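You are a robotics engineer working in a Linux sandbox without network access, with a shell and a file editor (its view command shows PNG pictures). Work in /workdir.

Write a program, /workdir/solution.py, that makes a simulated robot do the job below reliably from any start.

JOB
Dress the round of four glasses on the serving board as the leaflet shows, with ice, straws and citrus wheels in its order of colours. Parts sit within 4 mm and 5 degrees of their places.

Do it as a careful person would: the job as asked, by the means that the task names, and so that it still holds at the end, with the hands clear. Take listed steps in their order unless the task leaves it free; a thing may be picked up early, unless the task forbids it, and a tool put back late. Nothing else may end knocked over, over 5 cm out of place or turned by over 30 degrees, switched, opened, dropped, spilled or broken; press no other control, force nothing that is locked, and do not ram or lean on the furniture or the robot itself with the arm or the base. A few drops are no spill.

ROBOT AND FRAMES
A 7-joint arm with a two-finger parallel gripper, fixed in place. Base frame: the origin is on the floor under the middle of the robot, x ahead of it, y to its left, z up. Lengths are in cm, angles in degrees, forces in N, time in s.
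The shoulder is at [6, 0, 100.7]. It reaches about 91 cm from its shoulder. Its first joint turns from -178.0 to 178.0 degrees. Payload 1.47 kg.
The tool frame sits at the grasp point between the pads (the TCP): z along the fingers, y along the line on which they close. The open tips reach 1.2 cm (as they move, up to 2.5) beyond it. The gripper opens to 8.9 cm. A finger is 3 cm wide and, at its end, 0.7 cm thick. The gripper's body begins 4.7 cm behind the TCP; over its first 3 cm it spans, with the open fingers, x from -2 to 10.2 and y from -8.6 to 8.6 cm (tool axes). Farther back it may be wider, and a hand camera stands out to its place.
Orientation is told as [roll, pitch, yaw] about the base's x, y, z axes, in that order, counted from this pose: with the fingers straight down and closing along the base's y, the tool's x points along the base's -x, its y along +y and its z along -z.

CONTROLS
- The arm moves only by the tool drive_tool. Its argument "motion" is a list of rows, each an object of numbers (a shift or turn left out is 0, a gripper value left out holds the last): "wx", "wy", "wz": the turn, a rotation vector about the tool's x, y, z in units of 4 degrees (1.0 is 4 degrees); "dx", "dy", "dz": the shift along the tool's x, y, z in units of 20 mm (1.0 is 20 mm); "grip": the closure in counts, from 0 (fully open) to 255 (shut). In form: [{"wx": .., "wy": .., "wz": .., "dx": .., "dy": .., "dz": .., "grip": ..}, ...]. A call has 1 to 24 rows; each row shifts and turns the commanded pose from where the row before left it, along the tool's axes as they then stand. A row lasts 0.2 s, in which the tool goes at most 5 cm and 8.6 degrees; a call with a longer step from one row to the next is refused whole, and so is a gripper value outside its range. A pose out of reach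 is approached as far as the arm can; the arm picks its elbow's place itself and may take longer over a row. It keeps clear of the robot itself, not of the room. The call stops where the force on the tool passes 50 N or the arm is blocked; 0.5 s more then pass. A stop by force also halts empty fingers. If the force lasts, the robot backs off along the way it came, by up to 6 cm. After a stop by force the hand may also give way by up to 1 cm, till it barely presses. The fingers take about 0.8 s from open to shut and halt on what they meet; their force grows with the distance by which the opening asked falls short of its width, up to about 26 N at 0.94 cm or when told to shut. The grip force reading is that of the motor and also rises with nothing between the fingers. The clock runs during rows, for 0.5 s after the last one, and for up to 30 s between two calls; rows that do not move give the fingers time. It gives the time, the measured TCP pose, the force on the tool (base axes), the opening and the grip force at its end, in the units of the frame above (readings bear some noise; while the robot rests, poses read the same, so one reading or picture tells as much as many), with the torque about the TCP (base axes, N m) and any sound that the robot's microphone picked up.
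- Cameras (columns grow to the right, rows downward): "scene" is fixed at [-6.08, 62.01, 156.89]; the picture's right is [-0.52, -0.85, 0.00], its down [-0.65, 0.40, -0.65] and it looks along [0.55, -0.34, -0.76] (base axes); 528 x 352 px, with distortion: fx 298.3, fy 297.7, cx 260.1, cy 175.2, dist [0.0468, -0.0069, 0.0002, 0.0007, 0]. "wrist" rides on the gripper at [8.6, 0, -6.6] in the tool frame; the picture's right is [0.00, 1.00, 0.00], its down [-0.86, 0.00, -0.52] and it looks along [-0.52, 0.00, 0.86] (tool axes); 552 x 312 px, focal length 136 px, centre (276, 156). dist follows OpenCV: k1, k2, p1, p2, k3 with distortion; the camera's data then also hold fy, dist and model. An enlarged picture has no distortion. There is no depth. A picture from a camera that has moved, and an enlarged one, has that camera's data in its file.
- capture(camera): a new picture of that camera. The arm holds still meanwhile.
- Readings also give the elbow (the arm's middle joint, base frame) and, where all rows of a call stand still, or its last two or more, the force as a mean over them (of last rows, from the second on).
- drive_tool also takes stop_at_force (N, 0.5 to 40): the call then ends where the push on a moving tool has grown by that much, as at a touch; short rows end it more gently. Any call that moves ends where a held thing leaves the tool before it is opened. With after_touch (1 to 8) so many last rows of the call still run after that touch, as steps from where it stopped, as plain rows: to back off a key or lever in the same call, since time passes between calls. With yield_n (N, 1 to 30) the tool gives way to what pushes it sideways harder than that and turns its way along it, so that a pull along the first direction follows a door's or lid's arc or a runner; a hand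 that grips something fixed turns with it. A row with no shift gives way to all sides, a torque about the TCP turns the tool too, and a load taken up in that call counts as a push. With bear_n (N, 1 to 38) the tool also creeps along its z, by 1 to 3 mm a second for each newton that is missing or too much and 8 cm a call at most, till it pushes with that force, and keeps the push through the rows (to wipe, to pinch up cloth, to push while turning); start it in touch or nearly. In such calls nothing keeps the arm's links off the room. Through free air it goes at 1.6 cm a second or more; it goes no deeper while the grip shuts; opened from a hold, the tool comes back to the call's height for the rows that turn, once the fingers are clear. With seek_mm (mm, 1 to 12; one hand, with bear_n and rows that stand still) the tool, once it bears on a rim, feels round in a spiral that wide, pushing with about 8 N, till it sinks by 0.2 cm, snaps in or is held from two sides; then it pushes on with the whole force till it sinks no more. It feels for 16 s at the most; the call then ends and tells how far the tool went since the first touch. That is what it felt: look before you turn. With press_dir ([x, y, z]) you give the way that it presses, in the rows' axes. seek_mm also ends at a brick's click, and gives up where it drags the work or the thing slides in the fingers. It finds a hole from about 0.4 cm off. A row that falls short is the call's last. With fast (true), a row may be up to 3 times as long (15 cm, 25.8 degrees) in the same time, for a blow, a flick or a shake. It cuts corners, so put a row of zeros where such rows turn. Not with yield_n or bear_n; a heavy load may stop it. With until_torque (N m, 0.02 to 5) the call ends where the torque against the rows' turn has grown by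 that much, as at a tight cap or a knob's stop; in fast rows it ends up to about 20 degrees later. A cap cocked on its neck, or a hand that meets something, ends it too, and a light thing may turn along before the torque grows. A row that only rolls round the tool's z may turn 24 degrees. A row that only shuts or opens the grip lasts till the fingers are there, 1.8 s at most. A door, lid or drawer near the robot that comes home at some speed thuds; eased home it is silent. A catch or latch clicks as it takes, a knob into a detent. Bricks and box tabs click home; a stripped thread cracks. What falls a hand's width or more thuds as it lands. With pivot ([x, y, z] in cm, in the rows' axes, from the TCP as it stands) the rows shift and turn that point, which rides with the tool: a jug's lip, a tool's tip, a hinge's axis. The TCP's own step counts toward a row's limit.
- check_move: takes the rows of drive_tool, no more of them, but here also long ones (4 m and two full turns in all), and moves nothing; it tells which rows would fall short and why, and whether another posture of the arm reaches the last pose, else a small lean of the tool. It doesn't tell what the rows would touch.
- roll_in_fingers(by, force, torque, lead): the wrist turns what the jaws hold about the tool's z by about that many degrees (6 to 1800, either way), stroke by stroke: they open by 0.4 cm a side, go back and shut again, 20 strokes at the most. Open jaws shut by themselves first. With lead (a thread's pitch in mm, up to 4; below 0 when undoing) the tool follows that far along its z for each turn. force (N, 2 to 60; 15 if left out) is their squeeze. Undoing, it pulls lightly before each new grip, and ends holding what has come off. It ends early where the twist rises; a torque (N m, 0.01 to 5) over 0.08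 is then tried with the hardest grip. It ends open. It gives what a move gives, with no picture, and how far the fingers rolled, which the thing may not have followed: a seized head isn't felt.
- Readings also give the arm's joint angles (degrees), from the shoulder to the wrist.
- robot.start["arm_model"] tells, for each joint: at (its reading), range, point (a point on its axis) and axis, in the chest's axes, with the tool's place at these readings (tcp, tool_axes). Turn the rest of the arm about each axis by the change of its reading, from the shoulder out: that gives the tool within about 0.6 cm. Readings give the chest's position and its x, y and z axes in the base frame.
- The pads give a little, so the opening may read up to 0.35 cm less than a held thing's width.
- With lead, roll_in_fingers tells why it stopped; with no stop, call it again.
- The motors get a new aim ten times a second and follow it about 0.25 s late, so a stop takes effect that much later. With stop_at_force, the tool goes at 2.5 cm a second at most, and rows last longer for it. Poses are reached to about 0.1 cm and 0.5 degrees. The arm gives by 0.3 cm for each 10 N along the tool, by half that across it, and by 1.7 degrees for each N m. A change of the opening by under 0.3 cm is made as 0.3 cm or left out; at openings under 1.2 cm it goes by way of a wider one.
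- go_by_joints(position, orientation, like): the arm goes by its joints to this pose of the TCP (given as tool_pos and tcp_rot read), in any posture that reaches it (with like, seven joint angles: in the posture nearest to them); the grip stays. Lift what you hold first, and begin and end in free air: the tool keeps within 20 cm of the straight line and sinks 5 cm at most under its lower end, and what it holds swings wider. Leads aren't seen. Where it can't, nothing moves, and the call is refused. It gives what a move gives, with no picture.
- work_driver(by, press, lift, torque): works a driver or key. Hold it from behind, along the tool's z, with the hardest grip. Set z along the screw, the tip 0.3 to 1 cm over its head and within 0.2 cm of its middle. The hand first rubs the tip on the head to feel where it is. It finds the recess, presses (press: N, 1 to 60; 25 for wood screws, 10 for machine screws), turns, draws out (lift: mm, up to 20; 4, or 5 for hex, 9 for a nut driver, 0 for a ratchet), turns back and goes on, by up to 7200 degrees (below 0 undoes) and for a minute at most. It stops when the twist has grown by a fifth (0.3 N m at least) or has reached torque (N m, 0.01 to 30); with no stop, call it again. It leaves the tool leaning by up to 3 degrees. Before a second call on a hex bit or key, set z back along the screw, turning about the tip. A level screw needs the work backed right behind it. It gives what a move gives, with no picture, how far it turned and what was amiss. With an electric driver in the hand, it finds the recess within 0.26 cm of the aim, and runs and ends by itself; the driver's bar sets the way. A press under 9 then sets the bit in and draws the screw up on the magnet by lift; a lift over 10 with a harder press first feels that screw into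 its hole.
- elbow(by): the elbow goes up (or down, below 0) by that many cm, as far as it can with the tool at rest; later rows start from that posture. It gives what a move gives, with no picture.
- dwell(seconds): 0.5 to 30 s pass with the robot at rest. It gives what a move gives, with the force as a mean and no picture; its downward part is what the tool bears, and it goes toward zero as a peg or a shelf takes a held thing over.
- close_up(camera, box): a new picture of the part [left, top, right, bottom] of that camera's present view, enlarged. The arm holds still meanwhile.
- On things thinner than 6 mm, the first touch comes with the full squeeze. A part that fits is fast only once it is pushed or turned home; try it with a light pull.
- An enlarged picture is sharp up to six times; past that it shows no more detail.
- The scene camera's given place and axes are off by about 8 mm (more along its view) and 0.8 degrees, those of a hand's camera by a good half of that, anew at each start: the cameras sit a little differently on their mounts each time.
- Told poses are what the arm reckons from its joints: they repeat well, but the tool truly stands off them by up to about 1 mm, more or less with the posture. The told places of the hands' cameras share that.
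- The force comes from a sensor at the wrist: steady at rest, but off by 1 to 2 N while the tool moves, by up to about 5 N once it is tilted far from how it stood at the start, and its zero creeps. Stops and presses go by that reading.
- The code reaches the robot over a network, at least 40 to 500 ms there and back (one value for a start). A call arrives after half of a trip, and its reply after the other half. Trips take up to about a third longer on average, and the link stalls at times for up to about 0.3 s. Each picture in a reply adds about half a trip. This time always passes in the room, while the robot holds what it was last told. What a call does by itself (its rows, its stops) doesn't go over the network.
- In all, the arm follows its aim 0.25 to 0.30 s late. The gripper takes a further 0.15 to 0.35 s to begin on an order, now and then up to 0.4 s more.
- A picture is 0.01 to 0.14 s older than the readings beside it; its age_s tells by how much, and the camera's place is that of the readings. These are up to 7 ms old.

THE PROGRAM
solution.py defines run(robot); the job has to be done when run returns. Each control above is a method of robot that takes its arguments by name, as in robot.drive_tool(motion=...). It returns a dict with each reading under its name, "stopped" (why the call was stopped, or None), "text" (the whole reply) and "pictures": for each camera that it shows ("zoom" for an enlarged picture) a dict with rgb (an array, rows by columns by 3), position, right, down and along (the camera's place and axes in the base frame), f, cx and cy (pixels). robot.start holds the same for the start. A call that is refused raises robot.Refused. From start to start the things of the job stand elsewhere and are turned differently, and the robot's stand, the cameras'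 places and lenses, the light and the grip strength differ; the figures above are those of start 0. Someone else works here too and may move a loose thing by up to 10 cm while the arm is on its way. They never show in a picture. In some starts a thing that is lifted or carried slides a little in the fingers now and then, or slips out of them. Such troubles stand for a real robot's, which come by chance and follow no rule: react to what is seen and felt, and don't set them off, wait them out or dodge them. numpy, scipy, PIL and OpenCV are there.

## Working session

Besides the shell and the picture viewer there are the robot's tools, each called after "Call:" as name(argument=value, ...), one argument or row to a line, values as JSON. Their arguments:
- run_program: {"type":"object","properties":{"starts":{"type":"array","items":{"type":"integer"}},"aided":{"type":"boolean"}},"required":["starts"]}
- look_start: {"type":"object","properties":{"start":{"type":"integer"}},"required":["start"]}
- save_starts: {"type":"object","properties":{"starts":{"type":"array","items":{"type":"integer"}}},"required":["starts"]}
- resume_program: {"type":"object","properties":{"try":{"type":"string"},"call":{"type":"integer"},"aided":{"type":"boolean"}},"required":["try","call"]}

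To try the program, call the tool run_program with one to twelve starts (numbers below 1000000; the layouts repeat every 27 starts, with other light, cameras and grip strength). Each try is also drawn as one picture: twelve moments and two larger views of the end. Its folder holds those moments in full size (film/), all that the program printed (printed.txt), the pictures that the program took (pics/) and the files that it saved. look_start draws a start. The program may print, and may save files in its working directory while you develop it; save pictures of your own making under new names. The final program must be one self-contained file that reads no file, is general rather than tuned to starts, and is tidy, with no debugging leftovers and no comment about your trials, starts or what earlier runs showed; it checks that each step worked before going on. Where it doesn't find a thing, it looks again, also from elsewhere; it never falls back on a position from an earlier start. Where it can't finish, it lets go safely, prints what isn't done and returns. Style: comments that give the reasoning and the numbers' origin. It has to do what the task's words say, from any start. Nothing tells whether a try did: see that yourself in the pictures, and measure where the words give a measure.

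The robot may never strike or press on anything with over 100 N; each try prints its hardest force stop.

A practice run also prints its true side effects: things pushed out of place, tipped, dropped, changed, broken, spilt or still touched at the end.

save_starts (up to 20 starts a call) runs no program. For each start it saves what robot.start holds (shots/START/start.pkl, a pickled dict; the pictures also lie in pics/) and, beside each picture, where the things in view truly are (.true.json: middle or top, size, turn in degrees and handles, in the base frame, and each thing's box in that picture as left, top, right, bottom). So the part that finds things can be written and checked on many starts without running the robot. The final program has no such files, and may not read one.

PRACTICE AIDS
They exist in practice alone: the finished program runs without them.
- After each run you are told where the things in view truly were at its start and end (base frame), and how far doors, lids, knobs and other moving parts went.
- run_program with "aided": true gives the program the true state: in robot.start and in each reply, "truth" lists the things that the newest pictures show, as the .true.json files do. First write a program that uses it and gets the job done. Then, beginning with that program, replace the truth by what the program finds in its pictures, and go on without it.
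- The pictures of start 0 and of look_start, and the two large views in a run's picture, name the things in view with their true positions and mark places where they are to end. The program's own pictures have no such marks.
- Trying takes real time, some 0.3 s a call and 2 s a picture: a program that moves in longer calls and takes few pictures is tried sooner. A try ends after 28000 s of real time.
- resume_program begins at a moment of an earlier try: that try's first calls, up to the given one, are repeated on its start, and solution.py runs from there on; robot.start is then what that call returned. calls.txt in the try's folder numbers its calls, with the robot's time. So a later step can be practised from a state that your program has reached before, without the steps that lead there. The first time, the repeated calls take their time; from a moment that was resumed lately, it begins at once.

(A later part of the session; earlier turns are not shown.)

```bash
cd /workdir && ls && wc -l src/*.py
```

```text
build.py
collect.py
dev.py
ds.py
e1.py
e2.py
ed.py
ev.py
ev2.py
g1.py
g2.py
g3.py
g4.py
g5.py
lib0.py
log.txt
m1.py
m2.py
m3.py
m4.py
m5.py
m6.py
mont.py
off.py
old_sol.py
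pics
pv.py
rect.py
runs
shots
sol.py
solution.py
src
src_v18
src_v24
src_v29
src_v30
src_v34
st.py
start0
t1.py
t10.py
t11.py
t12.py
t13.py
t14.py
t15.py
t16.py
t17.py
t18.py
t19.py
t2.py
t20.py
t21.py
t22.py
t23.py
t24.py
t25.py
t26.py
t27.py
t28.py
t29.py
t3.py
t30.py
t31.py
t4.py
t5.py
t6.py
t7.py
t8.py
t9.py
tile.py
tl.py
tr.py
v
x1.py
x2.py
x3.py
x4.py
x5.py
   155 src/a_head.py
   458 src/b_see.py
   118 src/c_glass.py
   104 src/d_ice.py
   175 src/e_garnish.py
   118 src/f_room.py
   298 src/g_arm.py
   270 src/h_find.py
   286 src/i_hand.py
   431 src/j_job.py
  2413 total
```

```bash
cd /workdir && cat src/j_job.py
```

```text
# ---------------------------------------------------------------------------------------------
# The job
# ---------------------------------------------------------------------------------------------
STEPS = ("glass", "ice", "straw", "wheel")
GLASS_DEPTH = GLASS_H - GLASS_FLOOR
SLIT = WHEEL_R + WHEEL_HANG
# What is accepted: the job's 4 mm and 5 degrees, less what the measurement may be out by.
NEAR_ENOUGH, JUST_NEAR_ENOUGH, STRAIGHT_ENOUGH = 0.28, 0.33, 3.5
ATTEMPTS = 14       # at each part, before it is given up
# A fit on a useless picture may fail in its arithmetic; that too only costs an attempt.
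FAULTS = (Trouble, ValueError, cv2.error)


class Missing(Trouble):
    """A part is not to be seen in the place where it was put."""


class Job:
    """Dresses the round.  A part of it is named by its kind and the index of its glass."""

    def __init__(self, robot):
        self.room = Room()
        self.arm = Arm(robot, self.room)
        self.finder, self.hand = Finder(self.arm), Hand(self.arm)
        self.colours = {kind: [None] * 4 for kind in STEPS}     # the leaflet will tell
        self.round = [{} for _ in range(4)]     # for each glass, by kind, what has been put there
        self.right = set()                      # the parts that have been seen to sit right
        self.attempts, self.misses = Counter(), Counter()

    @property
    def board(self):
        return self.finder.board.pose

    def place(self, kind, index):
        """Where a part belongs.  All but the glass go by the glass's rim, as it was last measured."""
        seat = upright(self.board([recess_x(index), 0, GLASS_H - RECESS_DEPTH]), self.board.yaw)
        if kind == "glass":
            return seat
        at = {"ice": [*ICE_AT, ICE_H - GLASS_DEPTH], "straw": [*STRAW_AT, STRAW_H - GLASS_DEPTH],
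              "wheel": [*WHEEL_AT, -WHEEL_HANG]}[kind]
        return upright(at_height(self.round[index]["glass"].pose.p, seat.p[2]), seat.yaw) @ Pose(at)

    def goals(self, thing, index):
        """The ways in which a part may be turned in its place, each with a cost."""
        kind, place = thing.kind, self.place(thing.kind, index)
        if kind == "straw" and thing.lying:
            # Any gap but the wheel's will do at first.  The fingers close across it, and stop 5 cm short.
            middle = self.place("ice", index).p / 2 + self.place("glass", index).p / 2
            return [(0.0, upright(at_height(middle + STRAW_AT[1] * heading(side), place.p[2] + 5), side + turned))
                    for side in place.yaw + np.arange(90, 360, 90) for turned in (-90, 90)]
        angles = np.arange(0, 360, 180 if kind == "wheel" else 15)
        costs = np.zeros(len(angles))
        if kind == "ice":
            # The fingers don't fit into the glass beside the block, so it is let go over the rim.
            place = place.lifted_to(self.place("glass", index).p[2] + 2.5)
            costs = (angles % 90 != 0) * 0.8 + np.abs(wrap(angles, 90)) / 100
        if kind == "straw":
            # Fingers that close along the board hold the straw upright where it has no support.
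            costs = 1.5 * np.abs(np.cos(np.radians(angles)))
        return [(cost, place.nudged([0, 0, 0, 0, 0, angle])) for cost, angle in zip(costs, angles)]

    def is_near(self, kind, index, miss):
        """Whether a part that misses its place by so much is near enough, by the glass and by the board.

        One that has passed before, or has been put often, gets a little more leeway.
        """
        lenient = (kind, index) in self.right or self.attempts[kind, index] > ATTEMPTS / 2
        distance = np.linalg.norm([miss, miss + self.off_centre(index)], axis=1).max()
        return distance < (JUST_NEAR_ENOUGH if lenient else NEAR_ENOUGH)

    def bring(self, index, height):
        """Bring the held part to that height over its place, and measure it there.  Returns its yaw."""
        yaw = self.hand.carry(self.goals(self.arm.held, index), height).yaw
        self.hand.regard()
        return yaw

    def enter(self, thing, index):
        thing.served, thing.fallen, self.round[index][thing.kind] = True, False, thing

    def adopt(self, thing):
        """Count a part that the hand has left at a place that wants it as put there."""
        for index, parts in enumerate(self.round):
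            wanted = (thing.kind, index) in self.wanted() and self.colours[thing.kind][index] == thing.colour
            free = parts.get(thing.kind, thing) is thing and (thing.kind == "glass" or "glass" in parts)
            if wanted and free and apart(thing.middle, self.place(thing.kind, index).p) < 2:
                self.enter(thing, index)

    def put_back(self):
        if thing := self.arm.held:
            self.hand.put_back()
            self.adopt(thing)

    def let_go(self, index):
        self.enter(self.arm.held, index)
        self.hand.release()

    def take_back(self, kind, index):
        """Lift a part out of its place, to put it there anew."""
        lift = {"glass": RECESS_DEPTH, "straw": GLASS_DEPTH, "wheel": SLIT}[kind] + 1.5
        thing = self.round[index][kind]
        self.hand.pick(thing, self.goals(thing, index), lift)
        self.round[index].pop(kind).served = False

    def find_rim(self, index, views=None):
        """Measure where a glass's rim is.

        Without views, this is done from where the hand hovers, so that the camera's error cancels.
        """
        glass = self.round[index]["glass"]
        views = views or [self.arm.picture(glass.pose.p, 4)]
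        rim = views[0].project(glass.pose(circle(RIM_R)[0]))
        if len(views) == 1 and np.mean(views[0].inside(rim) & views[0].clear(rim)) < 0.25:
            return      # the hand hides it, so the last measurement has to do
        spread = [0.5, 0.5, 0.2 if len(views) > 1 else 0.02, 0.02, 0.02, 0]
        pose, support = refit(views, glass, spread, 0.6 * views[0].pixels_per_cm(glass.pose.p))
        if support < 0.35:
            self.finder.follow_board()
            self.misses["rim", index] += 1
            if self.misses["rim", index] % 3 == 0:
                self.right.discard(("glass", index))
            raise Trouble("the glass is not where it was")
        self.misses["rim", index] = 0
        glass.pose = upright(pose.p)

    # ----- glasses -----
    def put_glass(self, index):
        arm, hand, hover = self.arm, self.hand, RECESS_DEPTH + GRIPS["glass"].depth + 1.2
        yaw = self.bring(index, hover)
        if not self.finder.board_stands(arm.picture(self.board([recess_x(index), 0, 0]), 11)):
            self.finder.follow_board()
            yaw = self.bring(index, hover)
        seat = upright(self.place("glass", index).p, yaw)
        # The recess leaves about 2 mm all round.  A foot that lands on its edge tries again nearby.
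        for offset in 0 * UP, *circle(0.2, 4)[0], *circle(0.35, 8)[0]:
            if hand.lower(seat.shifted(offset), RECESS_DEPTH + 0.8, 0.6, 4) < RECESS_DEPTH / 2:
                return self.let_go(index)
            arm.slide(arm.pose.shifted(UP * 0.7))
        raise Trouble("the glass would not go into its recess")

    def glass_is_right(self, index):
        glass, place = self.round[index]["glass"], self.place("glass", index)
        views = self.arm.look_round(place.p, 5, place.p[2] + 18, 6, 2)
        pose, support = refit(views, glass, [1, 1, 1, 8, 8, 0], 20)
        if support < 0.45:
            raise Missing("the glass is not in its recess")
        # A foot on the recess's edge tilts the glass by 10 degrees, which takes the rim 2 cm aside.
        if np.linalg.norm(pose.p - place.p) > 0.55:
            glass.pose, glass.left_by = pose, None
            return False
        glass.pose = upright(pose.p)
        return self.is_centred(index)

    def is_centred(self, index, slack=0.0):
        """A glass has 3 mm of play in its recess, which would add to the error of all that it holds."""
        limit = 0.1 if self.attempts["glass", index] < ATTEMPTS / 2 else JUST_NEAR_ENOUGH
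        return np.linalg.norm(self.off_centre(index)) < limit + slack

    def off_centre(self, index):
        return at_height(self.round[index]["glass"].pose.p - self.place("glass", index).p, 0)

    # ----- ice -----
    def put_ice(self, index):
        hand, hover = self.hand, ICE_H + 1
        yaw = self.bring(index, hover)
        self.find_rim(index)
        rim = self.place("glass", index).p[2]
        goal = upright(at_height(self.place("ice", index).p, rim), yaw)
        # The lowest corner of the pads stops 3 mm short of the rim.
        lowest = hand.tool_for(goal)(pad_points(self.arm.width))[:, 2].min()
        goal = goal.shifted(UP * (rim + 0.3 - lowest))
        if hand.lower(goal, rim + hover - goal.p[2], 0.0) > 0.4:
            self.arm.slide(hand.tool_for(goal.lifted_to(rim + hover)))
            raise Trouble("the ice block met the rim")
        self.let_go(index)
        self.round[index]["ice"].pose = goal.lifted_to(self.place("ice", index).p[2])

    def ice_is_right(self, index):
        ice, rim = self.round[index]["ice"], self.place("glass", index).p
        views = self.arm.look_round(rim - 1.5 * UP, 4, rim[2] + 17, 4)
        self.find_rim(index, views)
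        if not self.is_centred(index, 0.06):
            self.right.discard(("glass", index))
            raise Trouble("the glass has shifted in its recess")
        place = self.place("ice", index)
        pose, support = spot_ice_in(views, at_height(rim, place.p[2]))
        if mean_support(support) < 0.4:
            # Clear ice in clear glass is faint, so the fingers will have to feel for it.
            ice.pose = place
            return False
        ice.pose = pose
        # The straw needs the gap behind the block, so the block has to be nearer than the rest.
        return apart(pose.p, place.p) < 0.14 and abs(wrap(place.yaw - pose.yaw, 90)) < 2.2

    def nudge_ice(self, index):
        """Set the shut fingertips on the block, and slide and turn it by friction."""
        arm, ice, place = self.arm, self.round[index]["ice"], self.place("ice", index)
        top, twist = at_height(ice.pose.p, place.p[2]), wrap(place.yaw - ice.pose.yaw, 90)
        mending = upright(place.p, twist) @ Pose(-top)
        # Halfway between the block's middle and its place, the fingers keep clear of the wall.
        tcp = (top + place.p) / 2 + UP * fingertip(0)
        tools = [Pose(tcp, tool_axes(arm.outward(top) + side - twist / 2, 0)) for side in range(-90, 91, 15)]
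        costs = arm.judge(tools, 0, [ice]) + 0.05 * np.linspace(-1, 1, len(tools)) ** 2
        tool = tools[int(np.argmin(costs))]
        arm.grip(0)
        arm.travel(tool.shifted(UP * 6))
        if arm.slide(tool.shifted(UP * 0.6), touch=3.5, step=0.5):
            raise Trouble("the fingers met something over the ice block")
        if not arm.slide(tool.shifted(-UP * 0.6), touch=2, step=0.1):
            raise Missing("the fingers felt no ice block in the glass")
        # The arm gives 0.3 cm for 10 N, so 0.15 cm more adds about 5 N.
        arm.slide(arm.pose.shifted(-UP * 0.15))
        arm.slide(mending @ arm.pose, step=0.05, turning=1.5)
        arm.slide(arm.pose.shifted(UP * 6), step=1.0)
        ice.pose = upright(place.p, ice.pose.yaw + twist)

    # ----- straws -----
    def put_straw(self, index):
        """Stand the straw on the glass's floor.  It stays up only if it leans by less than 2 degrees."""
        arm, hand, hover = self.arm, self.hand, GLASS_DEPTH + GRIPS["straw"].depth + 1
        if arm.held.lying:
            return self.park_straw(index)
        yaw = self.bring(index, hover)
        self.find_rim(index)
        # The straw's length is gauged on the ice, clear of where a wheel reaches in over it.
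        on_ice = upright(self.place("ice", index)([-0.7, 0.2, STRAW_H]), yaw)
        arm.slide(hand.tool_for(on_ice).shifted(UP * (hover - ICE_H)))
        met = hand.meets(on_ice.shifted(UP * 1.2))
        if not met:
            hand.gauge(on_ice)
            goal = upright(self.place("straw", index).p, yaw)
            # The gap behind the ice leaves about 2 mm either way.
            met = any(hand.meets(goal.shifted(UP * height)) for height in (ICE_H + 1, ICE_H - 1, 0.6))
        if met:
            arm.slide(arm.pose.lifted_to(hand.tool_for(on_ice).p[2] + hover - ICE_H))
            raise Trouble("the straw met the rim or the ice")
        arm.slide(hand.tool_for(goal).shifted(UP * 0.1), step=0.2)
        self.let_go(index)

    def park_straw(self, index):
        """Drop a straw that was picked up lying into a gap beside the ice, to take it anew by its end."""
        arm, hand, rim = self.arm, self.hand, self.place("glass", index).p
        goal = hand.carry(self.goals(arm.held, index), 11)
        inward = unit((rim - goal.p) * [1, 1, 0])
        # The foot passes the rim well inside it, and comes to the ice 3.8 cm over the goal.
        if not hand.meets(goal.shifted(inward + 5.5 * UP)):
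            for offset in 0, -0.2, 0.2:
                arm.slide(hand.tool_for(goal.shifted(offset * inward + 5.5 * UP)))
                if not hand.meets(goal.shifted(offset * inward + 2.8 * UP)):
                    hand.meets(goal)
                    return self.let_go(index)
        arm.slide(arm.pose.lifted_to(hand.tool_for(goal).p[2] + 11))
        raise Trouble("the fallen straw met the rim or the ice")

    def look_at_garnish(self, index):
        rim = self.place("glass", index).p
        views = self.arm.look_round(rim + 2 * UP, 7, rim[2] + 23, 6, 6)
        self.find_rim(index, views)
        return views

    def straw_is_right(self, index, views=None):
        views = views or self.look_at_garnish(index)
        straw, rim = self.round[index]["straw"], self.round[index]["glass"].pose.p
        place = self.place("straw", index)
        # A straw that has fallen over leans on the inside of the rim.
        guesses = [place]
        for top in spot_tinted(views, around(rim, 7), straw.colour, place.p[2] - np.array([0.8, 1.6]), 0.25):
            rest = rim + unit((top - rim) * [1, 1, 0]) * (RIM_R - 0.1 - STRAW_R)
            guesses.append(Pose(top + 1.4 * unit(top - rest), swing(UP, top - rest)))
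        pose, support = best_fit(fit_straw(views, guess, straw.colour, [0.7, 0.7, 0.3, 3, 3], 12)
                                 for guess in guesses)
        if mean_support(support) < 0.45:
            raise Missing("the straw can't be made out in the glass")
        straw.pose = pose
        # One that leans by more than it can stand rests on the wall or the ice, and may yet slide off.
        return pose.tilt < 2.3 and self.is_near("straw", index, at_height(straw.middle - place.p, 0))

    # ----- wheels -----
    def put_wheel(self, index):
        """Let the wheel go just short of its seat; a push on the rim would rock the straw over."""
        arm, hand = self.arm, self.hand
        yaw = self.bring(index, 9)
        self.find_rim(index)
        goal = upright(self.place("wheel", index).p + 0.2 * UP, yaw)
        # The slit is 4 mm wide, and 9 mm at its mouth.
        for offset in 0, 0.25, -0.25, 0.5, -0.5:
            if hand.lower(goal.shifted(offset * self.board.R[:, 0]), SLIT + 1, 0.0) < 1.0:
                return self.let_go(index)
            arm.slide(arm.pose.lifted_to(hand.tool_for(goal).p[2] + SLIT + 1))
        raise Trouble("the wheel's slit would not go over the rim")

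    def wheel_is_right(self, index, views=None):
        views = views or self.look_at_garnish(index)
        wheel, place = self.round[index]["wheel"], self.place("wheel", index)
        pose, support = best_fit(
            fit_wheel(views, place.nudged([0, 0, 0, 0, 0, angle]), wheel.colour, [0.4, 0.6, 0.4, 3, 10], 12)
            for angle in (0, -12, 12))
        if mean_support(support) < 0.4:
            raise Missing("the wheel can't be made out on the rim")
        wheel.pose = pose
        return (self.is_near("wheel", index, pose.p - place.p)
                and angle_between(pose.R[:, 1], place.R[:, 1]) < STRAIGHT_ENOUGH)

    # ----- the whole -----
    def wanted(self):
        """All the parts of the round, in the order of the leaflet's steps."""
        return [(kind, index) for kind in STEPS for index in range(4)
                if kind != "wheel" or self.colours[kind][index]]

    def next_part(self):
        """The first part that is still to be put right, and can be."""
        for kind, index in self.wanted():
            ready = kind == "glass" or ("glass", index) in self.right
            if ready and (kind, index) not in self.right and self.attempts[kind, index] < ATTEMPTS:
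                return kind, index

    def serve(self, kind, index):
        """One attempt at a part: put it in its place, see how it sits, and set about mending it."""
        put, is_right = {"glass": (self.put_glass, self.glass_is_right),
                         "ice": (self.put_ice, self.ice_is_right),
                         "straw": (self.put_straw, self.straw_is_right),
                         "wheel": (self.put_wheel, self.wheel_is_right)}[kind]
        held = self.arm.held
        if held and (kind in self.round[index] or self.hand.mishaps > 2
                     or (held.kind, held.colour) != (kind, self.colours[kind][index])):
            self.put_back()
        if kind not in self.round[index]:
            if not self.arm.held:
                thing = self.finder.locate(kind, self.colours[kind][index])
                self.hand.pick(thing, self.goals(thing, index))
            put(index)
        if is_right(index):
            self.right.add((kind, index))
        elif kind == "ice":
            self.nudge_ice(index)
        elif kind == "glass" and self.round[index][kind].left_by:
            self.hand.shift(self.round[index][kind], -self.off_centre(index))
        else:
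            self.take_back(kind, index)
        self.misses[kind, index] = 0

    def write_off(self, kind, index):
        """Count a part as loose again, and with a glass all that it held."""
        for lost in list(self.round[index]) if kind == "glass" else [kind]:
            self.round[index].pop(lost).served = False
            self.right.discard((lost, index))
        self.misses[kind, index] = 0

    def recover(self, trouble, kind, index):
        """Take note of a trouble, and get the hand clear."""
        arm, lost = self.arm, isinstance(trouble, Slipped) and self.hand.lose()
        print(f"Glass {index + 1}: {trouble}.")
        self.hand.mishaps += 1
        if isinstance(trouble, Hopeless):
            self.attempts[kind, index] = ATTEMPTS
        if isinstance(trouble, Missing):
            self.misses[kind, index] += 1
            if self.misses[kind, index] > 1:
                self.write_off(kind, index)
        if lost:
            self.adopt(lost)    # what slips out right over its place has most likely dropped into it
        try:
            if not arm.held and arm.width < OPEN - 1:
                arm.grip(arm.width + 0.8)
            arm.slide(arm.pose.shifted(UP * 6), touch=10)
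            if lost and not lost.served:
                self.finder.search_round(lost)
        except Slipped:
            self.hand.lose()
        except FAULTS as further:
            print(f"While backing off: {further}.")

    def work(self):
        """Serve the parts in their order, until all are right or given up."""
        while part := self.next_part():
            self.arm.attempt = self.attempts[part]
            self.attempts[part] += 1
            try:
                self.serve(*part)
            except FAULTS as trouble:
                self.recover(trouble, *part)
        self.free_hand()

    def free_hand(self):
        """Let go of a part that is still held: where it came from, or else on what is under it."""
        for let_go in self.put_back, self.put_back, self.hand.set_down:
            try:
                if self.arm.held:
                    let_go()
            except Slipped:
                self.hand.lose()
            except FAULTS as trouble:
                print(f"While letting go: {trouble}.")

    def review(self):
        """Look the garnish over once more, since a later step may have rocked a straw or a wheel."""
        for index in range(4):
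            checks = {"straw": self.straw_is_right, "wheel": self.wheel_is_right}
            doubtful = {(kind, index) for kind in checks} & self.right
            try:
                views = doubtful and self.look_at_garnish(index)
                doubtful -= {(kind, index) for kind, _ in doubtful if checks[kind](index, views)}
            except FAULTS as trouble:
                print(f"Glass {index + 1}: {trouble}.")
            self.right -= doubtful

    def dress(self):
        self.finder.find_board()
        self.colours["straw"], self.colours["wheel"] = self.finder.read(self.finder.survey())
        while self.next_part():
            self.work()
            self.review()
        self.arm.look(self.board.p + 10 * UP, 12, self.board.p + 45 * UP)       # the hand ends clear

    def report(self):
        undone = [part for part in self.wanted() if part not in self.right]
        for kind, index in undone:
            print(f"Not done: the {kind} of place {index + 1}.")
        if not undone:
            print("The round is dressed.")


def run(robot):
    job = Job(robot)
    try:
        job.dress()
    except FAULTS as trouble:
        print(f"Stopped: {trouble}.")
        job.free_hand()
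    job.report()
```

```bash
cd /workdir && cat src/e_garnish.py
```

```text
# ---------------------------------------------------------------------------------------------
# Straws (pose: the upper end, z along the straw) and wheels (pose: the middle, y along the axle)
# ---------------------------------------------------------------------------------------------
def tint(colours, colour):
    """How strongly logarithmic colours show this hue; the wood scores about 0.35 as orange."""
    cos, sin, _ = heading(HUES[colour])
    red, yellow = colours[..., 0] - colours[..., 1], colours[..., 1] - colours[..., 2]
    along, aside = cos * red + sin * yellow, np.abs(cos * yellow - sin * red)
    shade = np.maximum(along - 2 * np.maximum(aside - 0.15 * along, 0), 0)
    if cos > 0:
        # Shaded wood has the warm hues too, but its red stays under about 100 of 255.
        shade *= np.clip((colours[..., 0] - 4.7) / 0.4, 0, 1)
    return shade.astype(np.float32)


def tinted_edge(colour):
    """Response to an edge that has this hue on its inner side, and no more of it outside."""
    def respond(view, uv):
        shade = blur_along(tint(sample(view.colours, uv), colour), 1.0)
        inner, outer = np.roll(shade, 4, 1), np.roll(shade, -4, 1)
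        fitting = np.clip(inner / 0.3, 0, 1) * np.clip((inner - outer + 0.1) / 0.25, 0, 1)
        # The step is taken from plain values, as logarithms would draw it to its darker side.
        step = np.linalg.norm([slope(plane) for plane in cv2.split(sample(view.rgb, uv))], axis=0)
        return fitting * step / 250
    return respond


def tint_map(view, colour):
    """From 0 to 1, how plainly each pixel shows a part of this hue."""
    if ("tint", colour) not in view.maps:
        tints = {name: tint(view.colours, name) for name in HUES}
        # The table fills much of any picture, so what is no stronger than that isn't a part.
        shade = np.clip((tints[colour] - np.percentile(tints[colour], 75) - 0.08) / 0.25, 0, 1)
        view.maps["tint", colour] = np.float32(shade * (tints[colour] >= np.max(list(tints.values()), 0)))
    return view.maps["tint", colour]


def seen_in(views, maps, points):
    """The sum of the pictures' maps at the points, and how many of the pictures show each."""
    total, count = 0, 0
    for view, image in zip(views, maps):
        uv = view.project(points)
        seen = view.inside(uv) & view.clear(uv)
        total, count = total + seen * sample(image, uv), count + seen
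    return np.array([total, count])


def spot_tinted(views, area, colour, heights, blur):
    """The likeliest places of a part of this hue that shows at all these heights."""
    cell, maps = 0.25, [tint_map(view, colour) for view in views]
    total, count = sum(seen_in(views, maps, area.grid(cell, z)) for z in heights)
    score = np.float32(total / (count + 0.5 * len(heights)))
    score = cv2.GaussianBlur(score, (0, 0), blur / cell) - cv2.GaussianBlur(score, (0, 0), 2 / cell)
    grid = area.grid(cell, heights[-1])
    return [grid[row, col] for row, col, value in peaks(score, 4, 2.5 / cell) if value > 0.03]


def spot_straw(views, area, colour, top):
    """Score and pose of a straw that stands with its end at the height `top`."""
    found = [(0.0, None)]
    for place in spot_tinted(views, area, colour, top - np.linspace(1, 11, 6), 0.25):
        pose = upright(at_height(place, top))
        seeing = showing(views, pose.p - 6 * UP)
        if seeing:
            pose, support = fit_straw(seeing, pose, colour, [1, 1, 0.3, 2, 2], 5)
            found.append((overall(support), pose))
    return max(found, key=lambda entry: entry[0])


def spot_fallen_straw(views, area, colour, table):
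    """Score and pose of a straw that lies or leans anyhow: the best line through tinted points."""
    maps = [tint_map(view, colour) for view in views]
    points = []
    for z in table + np.arange(STRAW_R, STRAW_H, 0.5):
        grid = area.grid(0.4, z)
        total, count = seen_in(views, maps, grid)
        points += list(grid[total > 0.5 * count + 0.4])
    if not points:
        return 0.0, None
    first, second = np.array(points)[np.random.default_rng(0).integers(len(points), size=(2, 3000))]
    axes = unit(second - first + 1e-3 * UP)
    lines = first[:, None] + np.arange(-STRAW_H, STRAW_H + 0.1, 0.5)[:, None] * axes[:, None]
    # A straw is tinted all along its length and not beside it, unlike the wheels and the print.
    aside = 0.9 * unit(np.cross(axes, UP + [0.01, 0, 0]))[:, None]
    middle, left, right = (total / (count + 0.5) for total, count in
                           (seen_in(views, maps, lines + k * aside) for k in (0, -1, 1)))
    evidence = (middle - (left + right) / 2) * (lines[..., 2] > table - 0.3)
    score = cv2.blur(evidence, (int(2 * STRAW_H) + 1, 1), borderType=cv2.BORDER_CONSTANT)
    line, step = np.unravel_index(np.argmax(score), score.shape)
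    axis = axes[line] if axes[line, 2] > 0 else -axes[line]
    pose = Pose(lines[line, step] + axis * STRAW_H / 2, swing(UP, axis))
    pose, support = fit_straw(showing(views, lines[line, step]) or views, pose, colour, [1, 1, 1, 4, 4], 8,
                              (0.0, STRAW_H))
    return overall(support), pose


def fit_straw(views, pose, colour, spread, reach, shown=(0.0, 11.0)):
    """Fit the stretch `shown` of a straw, counted from its upper end; `spread` as for a glass."""
    along = np.linspace(shown[0] + 0.3, shown[1] - 0.3, 20)
    ends = np.r_[np.ones(40, bool), np.full(16, shown[0] == 0), np.full(16, shown[1] == STRAW_H)]

    def outline(x, view):
        placed = pose.nudged(np.r_[x, 0])
        uv, normal, use, _ = cylinder_outline(view, placed.p, placed.axis, STRAW_R, STRAW_H, along)
        return uv, normal, use & ends

    x, support = fit_outline(views, outline, spread, narrowing(reach, 2), tinted_edge(colour), 0.04,
                             slack(views))
    return pose.nudged(np.r_[x, 0]), support


def straw_end(view, pose):
    """By how much a held straw's upper end seems lower than in this pose, and its far edge there.

    That end is in deep shade between the pads, but keeps its strong colour.
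    """
    aside = unit(np.cross(pose.p - view.camera.p, pose.axis))
    slides, offsets = np.arange(-1.5, GRIPS["straw"].depth, 0.05), np.linspace(-0.2, 0.2, 9)
    edges = pose.p + STRAW_R * np.cross(pose.axis, aside) - slides[:, None] * pose.axis
    colours = sample(view.colours, view.project(edges[:, None] + offsets[:, None] * aside))
    # The straws have a chroma of 0.8 or more in the shade; the wood has up to 0.5.
    first = np.argmax(cv2.blur(np.linalg.norm(np.diff(colours), axis=-1).max(1), (1, 5)) > 0.6)
    first = first or np.argmin(np.abs(slides))
    return slides[first], edges[first]


def spot_held_straw(view, pose, colour, gauged):
    """Pose and support of a straw between the pads.

    In one picture, a straw that has slid down looks like one that sits nearer the pads' front.
    Only when its height has been `gauged` by touch does the upper end tell where across the pads it is.
    """
    slide, edge = straw_end(view, pose)
    sight = unit(edge - view.camera.p) @ pose.R
    if gauged and sight[2] < -0.5:
        top = pose([slide * sight[0] / sight[2], 0, 0])
        pose = Pose(top, swing(pose.axis, top - pose([0, 0, -STRAW_H])) @ pose.R)
    elif not gauged and slide > 0.6:
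        pose = pose.shifted(-pose.axis * slide)
    # A knock at its foot swivels the straw between the pads, by more than one fit can follow.
    pads = Pose(-UP * GRIPS["straw"].depth / 2)
    fits = [fit_straw([view], pose @ pads.nudged([0, 0, 0, 0, angle, 0]) @ pads.inverse(), colour,
                      [0.02, 0.05, 0.01, 1, 3], 30, (3.0, STRAW_H)) for angle in (0, -8, 8, -16, 16)]
    return fits[0] if mean_support(fits[0][1]) > 0.6 else best_fit(fits)


def fit_wheel(views, pose, colour, spread, reach):
    """Fit a wheel's upper part, clear of its slit.  `spread`: three shifts, lean and yaw."""
    def moved(x):
        return pose.nudged(np.r_[x[:4], 0, x[4]])

    def outline(x, view):
        placed = moved(x)
        axle = placed.R[:, 1]
        uv, normal, use, points = cylinder_outline(
            view, placed.p + axle * WHEEL_T / 2, axle, WHEEL_R, WHEEL_T, np.linspace(0.2, 0.5, 4))
        return uv, normal, use & ((points - placed.p) @ placed.axis > -1.2)

    x, support = fit_outline(views, outline, spread, narrowing(reach, 2), tinted_edge(colour), 0.04,
                             slack(views))
    return moved(x), support


def spot_wheel(views, area, colour, z):
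    """Score and pose of a wheel that hangs with its middle at the height z."""
    found = [(0.0, None)]
    for place in spot_tinted(views, area, colour, z + np.array([0.5, 1.3, 2.1]), 0.8):
        seeing = showing(views, place)
        for yaw in np.arange(0, 180, 30.0) if seeing else ():
            pose = upright(at_height(place, z), yaw)
            pose, support = fit_wheel(seeing, pose, colour, [1, 1, 0.1, 1, 20], 6)
            found.append((overall(support), pose))
    return max(found, key=lambda entry: entry[0])
```

```bash
cd /workdir && cat src/i_hand.py
```

```text
# ---------------------------------------------------------------------------------------------
# Taking hold of parts
# ---------------------------------------------------------------------------------------------
IDLE = 0.45     # the grip force reads under this with nothing between fingers that are still apart


def pad_points(width):
    """Points of a pad's face, 3 by 2.2 cm, in the tool's middle plane."""
    x, z = np.meshgrid(np.linspace(-1.5, 1.5, 13), fingertip(width) - np.linspace(0, 2.2, 12))
    return np.stack([x, 0 * x, z], -1).reshape(-1, 3)


def bite(thing, lean):
    """The tool's pose in the part's frame, such that the pads lie centrally over its upper end."""
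    grip, axes = GRIPS[thing.kind], tool_axes(0, lean)
    pad = pad_points(grip.width) @ axes.T
    # A leaning pad touches with a corner only, and has to reach farther for the same hold.
    depth = grip.depth + 0.5 * abs(np.sin(np.radians(2 * lean))) * (thing.kind == "ice")
    edge = pad[:, 2].min() + depth
    top = thing.centre[2] + thing.half[2]
    return Pose(UP * top - at_height(pad[pad[:, 2] < edge].mean(0), edge), axes)


def holds(thing):
    """The ways to hold a part: how much each is disliked, and the tool's pose in the part's frame."""
    if not thing.lying:
        return [(((lean - GRIPS[thing.kind].lean) / 60) ** 2, bite(thing, lean)) for lean in range(-25, 70, 5)]
    # A lying part is stood up by leaning the hand one way to take it, and the other way to put it.
    if thing.kind == "ice":
        return [(0.0, bite(thing, lean)) for lean in range(-60, 90, 5)]
    # Round parts roll into corners, so they are taken wherever there is room, best with upright fingers.
    return [(back / 20 + (90 - abs(lean)) / 150, bite(thing, lean).shifted(-UP * back))
            for lean in (-75, -60, -45, 50, 60, 70, 80, 90) for back in (0, 2, 4, 6)]


def way_out(thing):
    """The direction in which a part comes free."""
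    return thing.pose.axis if thing.kind == "straw" and not thing.lying else UP


def hovering(thing, tool, gap):
    """Where the fingers are `gap` over a part.  Leaning far, they come from behind, which saves reach."""
    up = UP if thing.lying else thing.pose.axis
    behind = (tool.axis @ up) * up - tool.axis
    way = up + behind * np.interp(angle_between(-tool.axis, up), [35, 55], [0, 1]) * (not thing.lying)
    return tool.shifted(way * (GRIPS[thing.kind].depth + 2 * thing.lying + gap))


def equivalents(thing):
    """The part's frame, turned in all ways that leave the part the same; fingers close along y."""
    pose = thing.pose
    step = {"ice": 90, "wheel": 180}.get(thing.kind, 15)
    level = bearing(pose.R[2]) if step == 15 else 0.0      # turns a round part's y level
    frames = [pose.nudged([0, 0, 0, 0, 0, level + angle]) for angle in range(0, 360, step)]
    if not thing.lying:
        return frames
    if thing.kind != "glass":
        frames += [frame.nudged([0, 0, 2 * thing.centre[2], 180, 0, 0]) for frame in frames]
    return [frame for frame in frames if abs(frame.R[2, 1]) < 0.14]


class Hand:
    """Picks parts up, and keeps track of how they sit in the fingers."""

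    def __init__(self, arm):
        self.arm, self.room = arm, arm.room
        self.origin = None      # where the held part was taken from, and how it was lifted out
        self.mishaps = 0        # since it was taken; after several, a new hold is worth trying

    def put_costs(self, kind, goals, hold):
        """How hard it is to bring a part to each of the goals, which are pairs (cost, pose)."""
        tools = [goal @ hold for _, goal in goals]
        above = self.arm.posture([tool.shifted(UP * (14 if kind == "straw" else 4)) for tool in tools]).strain
        there = self.arm.judge(tools, GRIPS[kind].release)
        return np.array([cost for cost, _ in goals]) + np.maximum(there, above)

    def choose(self, thing, goals):
        """The part's frame and the tool's pose for the grasp that best suits both ends of the way."""
        grip, frames, options = GRIPS[thing.kind], equivalents(thing), []
        pad = pad_points(grip.width)
        for liking, hold in holds(thing):
            tools = [frame @ hold for frame in frames]
            if thing.lying:
                # The pads keep 3.5 mm over whatever the part may rest on.
                floors = [frame(UP * hold.p[2])[2] - thing.half[0] + 0.35 for frame in frames]
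                tools = [tool.shifted(UP * max(0, floor - tool(pad)[:, 2].min()))
                         for tool, floor in zip(tools, floors)]
            lifted = [tool.shifted(way_out(thing) * grip.lift) for tool in tools]
            before = [hovering(thing, tool, 1) for tool in tools]
            costs = np.max([self.arm.judge(poses, grip.opening, [thing])
                            for poses in (tools, lifted, before)], 0)
            costs += [0.1 * (self.arm.twist(tool) / 90) ** 2 for tool in tools]
            best = int(np.argmin(costs))
            if costs[best] < 2.2:
                cost = costs[best] + self.put_costs(thing.kind, goals, hold).min() + liking
                options.append((cost, frames[best], tools[best]))
        cost, frame, tool = min(options, key=lambda option: option[0], default=(np.inf, None, None))
        if cost > 6:
            raise Trouble(f"there is no room to take hold of the {thing}")
        return frame, tool

    def note_obstacle(self):
        """Remember that there is something at the fingertips that the pictures haven't told of."""
        arm = self.arm
        for side in -1, 1:
            self.room.add("bump", arm.pose @ Pose([0, side * (arm.width / 2 + 0.35), fingertip(arm.width)]))

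    def pick(self, thing, goals, lift=None):
        arm, grip = self.arm, GRIPS[thing.kind]
        if thing.kind == "straw" and thing.fallen and not thing.lying:
            lift = GLASS_H      # it may have dropped into a glass
        thing.pose, tool = self.choose(thing, goals)
        hold = thing.pose.inverse() @ tool
        arm.grip(grip.opening)
        arm.travel(hovering(thing, tool, 3))
        # A last look: the part may have been moved meanwhile, and this view is the grasp's own.
        view = arm.picture(thing.pose.p, 6 if thing.kind == "ice" else thing.half[0] + 1.5)
        spread = [0.02, 0.5, 0.5, 3, 0.02, 0.02] if thing.lying else [0.5, 0.5, 0.02, 0.02, 0.02, 3]
        if thing.kind == "straw":
            spread[3] = 1.0
        pose, support = refit([view], thing, spread, 0.7 * view.pixels_per_cm(thing.pose.p))
        if support < 0.4 or apart(pose.p, thing.pose.p) > 0.7:
            raise Trouble(f"the {thing} is no longer where it was measured")
        thing.pose = pose
        tool = pose @ hold
        arm.slide(hovering(thing, tool, 1))
        if arm.slide(tool, touch=4, step=0.4) and np.linalg.norm(arm.pose.p - tool.p) > 0.3:
            self.note_obstacle()
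            raise Trouble(f"the fingers met something on their way to the {thing}")
        if thing.kind == "straw" and thing.lying:
            # The pads have to get past the middle of 7 mm, so they feel for the table.
            if arm.slide(tool.shifted(-UP * 0.8), touch=2, step=0.1):
                arm.slide(arm.pose.shifted(UP * 0.2))
        self.close(grip)
        if arm.squeeze < 2 * IDLE or abs(arm.width - grip.width + 0.1) > 0.45:
            if arm.width > grip.width:
                self.note_obstacle()
            raise Trouble(f"the fingers closed to {arm.width:.1f} cm, and not on the {thing}")
        # The pads have brought the part to their middle plane.
        grasp = arm.pose.inverse() @ pose
        arm.held, arm.grasp = thing, Pose(grasp.p * [1, 0, 1], grasp.R)
        self.origin, self.mishaps = (self.held_pose(), way_out(thing) * (lift or grip.lift)), 0
        self.room.things.remove(thing)
        arm.slide(arm.pose.shifted(self.origin[1]), step=0.8)
        if thing.kind == "glass" and not thing.lying and self.regard() > grip.depth / 2:
            self.put_back()
            raise Trouble("the glass slid too far in the fingers to be carried")

    def close(self, grip):
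        """Close the fingers on a part.

        Straws and fruit dent from 7 N on, and the jaws press with 20 N once they are asked for 1 mm
        less than is between them.  Asked for 0.7 mm less, they come to rest with anything from 0 to
        3 N, so they close anew until the hold is firm enough.
        """
        arm = self.arm
        arm.grip(grip.width - 0.07 if grip.tender else 0.0)
        for enough in [1.6] * 8 + [1.0] * 4:
            if arm.squeeze >= enough:
                break
            arm.grip(grip.opening)
            arm.grip(grip.width - 0.07)

    def held_pose(self):
        return self.arm.pose @ self.arm.grasp

    def tool_for(self, goal):
        return goal @ self.arm.grasp.inverse()

    def carry(self, goals, height):
        """Bring the held part to `height` over the handiest of the goals, which is returned."""
        costs = self.put_costs(self.arm.held.kind, goals, self.arm.grasp.inverse())
        goal = goals[int(np.argmin(costs))][1]
        self.arm.travel(self.tool_for(goal).shifted(UP * height))
        return goal

    def regard(self, gauged=False):
        """Measure the part in the fingers, where it may have slid or swivelled between the pads.

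        Returns how far it is from where it was thought to be.
        """
        arm, thing, pose = self.arm, self.arm.held, self.held_pose()
        if thing.kind == "glass" and arm.grasp.inverse()(arm.lens.p)[2] < -1.0:
            return 0.0      # the rim doesn't show from below, so the touch in the recess has to tell
        length = {"ice": ICE_H, "straw": STRAW_H}.get(thing.kind, 0.0) + GRIPS[thing.kind].depth
        view = arm.picture(pose([[0, 0, 0], [0, 0, -length]]), 3.4 if thing.kind in ("glass", "wheel") else 2.2)
        if thing.kind == "glass":
            found, support = spot_held_glass(view, pose)
        elif thing.kind == "ice":
            found, support = fit_ice([view], pose, [0.01, 0.03, 0.3, 0.2, 3, 0.2], 12, whole=True)
        elif thing.kind == "straw":
            found, support = spot_held_straw(view, pose, thing.colour, gauged)
        else:
            # The wheel is seen edge on, with only its front edge clear; that can tell a slide, no more.
            found, support = fit_wheel([view], pose, thing.colour, [0.01, 0.1, 1, 0.3, 0.3], 25)
            found = found if pose.p[2] - found.p[2] > 0.4 else pose
        if mean_support(support) < 0.3:
            raise (Slipped if arm.squeeze < IDLE else Trouble)(f"the {thing} can't be seen in the fingers")
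        arm.grasp = arm.pose.inverse() @ found
        return np.linalg.norm(found.p - pose.p)

    def gauge(self, goal):
        """Set a straw's foot on a known surface.  Whatever its slide was, its height is then known."""
        self.lower(goal, 1.2, 0.9)
        pose = self.held_pose()
        self.arm.grasp = self.arm.pose.inverse() @ pose.shifted(pose.axis * (goal.p[2] - pose.p[2]))
        self.regard(gauged=True)
        self.arm.slide(self.arm.pose.shifted(UP * 1.0))

    def meets(self, goal):
        """Bring the held part to the goal, and tell whether it meets something on the way.

        In a light grip the part slides before the push suffices for a stop; but at rest the force
        reads to 0.3 N, which shows even that.
        """
        before = self.arm.force[2]
        return self.arm.slide(self.tool_for(goal), touch=3.5, step=0.4) or self.arm.force[2] - before > 1.2

    def lower(self, goal, clear, beyond, force=2.0):
        """Lower the held part, feeling for a touch from `clear` cm over the goal to `beyond` under it.

        Returns how far over the goal it came to rest.  The last stretch is slow, as a stop takes
        effect a quarter of a second late; before that, the force reads up to 2 N wrong.
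        """
        arm, tool = self.arm, self.tool_for(goal)
        arm.slide(tool.shifted(UP * clear))
        if not arm.slide(tool.shifted(UP * 0.5), touch=max(force, 3.5), step=0.3):
            arm.slide(tool.shifted(-UP * beyond), touch=force, step=0.1)
        return arm.pose.p[2] - tool.p[2]

    def release(self):
        """Let go, and draw the fingers off upwards."""
        arm, thing = self.arm, self.arm.held
        grip, thing.pose, thing.left_by = GRIPS[thing.kind], self.held_pose(), arm.pose
        arm.held = None
        self.room.things.append(thing)
        arm.grip(grip.release)
        arm.slide(arm.pose.shifted(UP * (grip.depth + 2.5)), step=1.0)

    def shift(self, glass, by):
        """Move a glass a little.  Taken just as it was let go, it meets the same errors of the hand."""
        arm, grip, tool = self.arm, GRIPS["glass"], glass.left_by
        arm.grip(grip.opening)
        arm.travel(hovering(glass, tool, 2))
        if arm.slide(tool, touch=4, step=0.4):
            raise Trouble("the fingers met something on their way to the glass")
        self.close(grip)
        arm.held, arm.grasp, glass.left_by = glass, arm.pose.inverse() @ glass.pose, None
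        self.origin = glass.pose, RECESS_DEPTH * UP
        self.room.things.remove(glass)
        arm.drive([tool.shifted(UP * 0.3), tool.shifted(UP * 0.3 + by)])
        arm.slide(tool.shifted(by - UP * 0.6), touch=2.5, step=0.1)
        self.release()

    def lose(self):
        """Note that the held part has slipped out: back into its seat, or else straight down."""
        thing, (origin, lift) = self.arm.held, self.origin
        thing.pose, thing.left_by = self.held_pose(), None
        fall = thing.middle - origin(thing.centre)
        if np.linalg.norm(np.cross(fall, unit(lift))) < 1:
            thing.pose = origin
        else:
            thing.pose = thing.pose.shifted(-UP * fall[2])
        self.arm.held = None
        self.room.things.append(thing)
        return thing

    def set_down(self):
        """Lower the held part until it rests on something, and let go of it."""
        arm = self.arm
        height = self.held_pose()(arm.held.centre)[2] - arm.held.half[2] - self.room.table
        arm.slide(arm.pose.shifted(-UP * height), touch=3.5, step=0.4)
        self.release()

    def put_back(self):
        """Set the held part down where it was taken from."""
        origin, lift = self.origin
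        try:
            self.arm.travel(self.tool_for(origin).shifted(lift + UP * GRIPS[self.arm.held.kind].depth))
            self.arm.slide(self.tool_for(origin).shifted(lift), touch=3.5, step=0.3)
            self.arm.slide(self.tool_for(origin), touch=3.5, step=0.3)
            self.release()
        except Slipped:
            self.lose()
```

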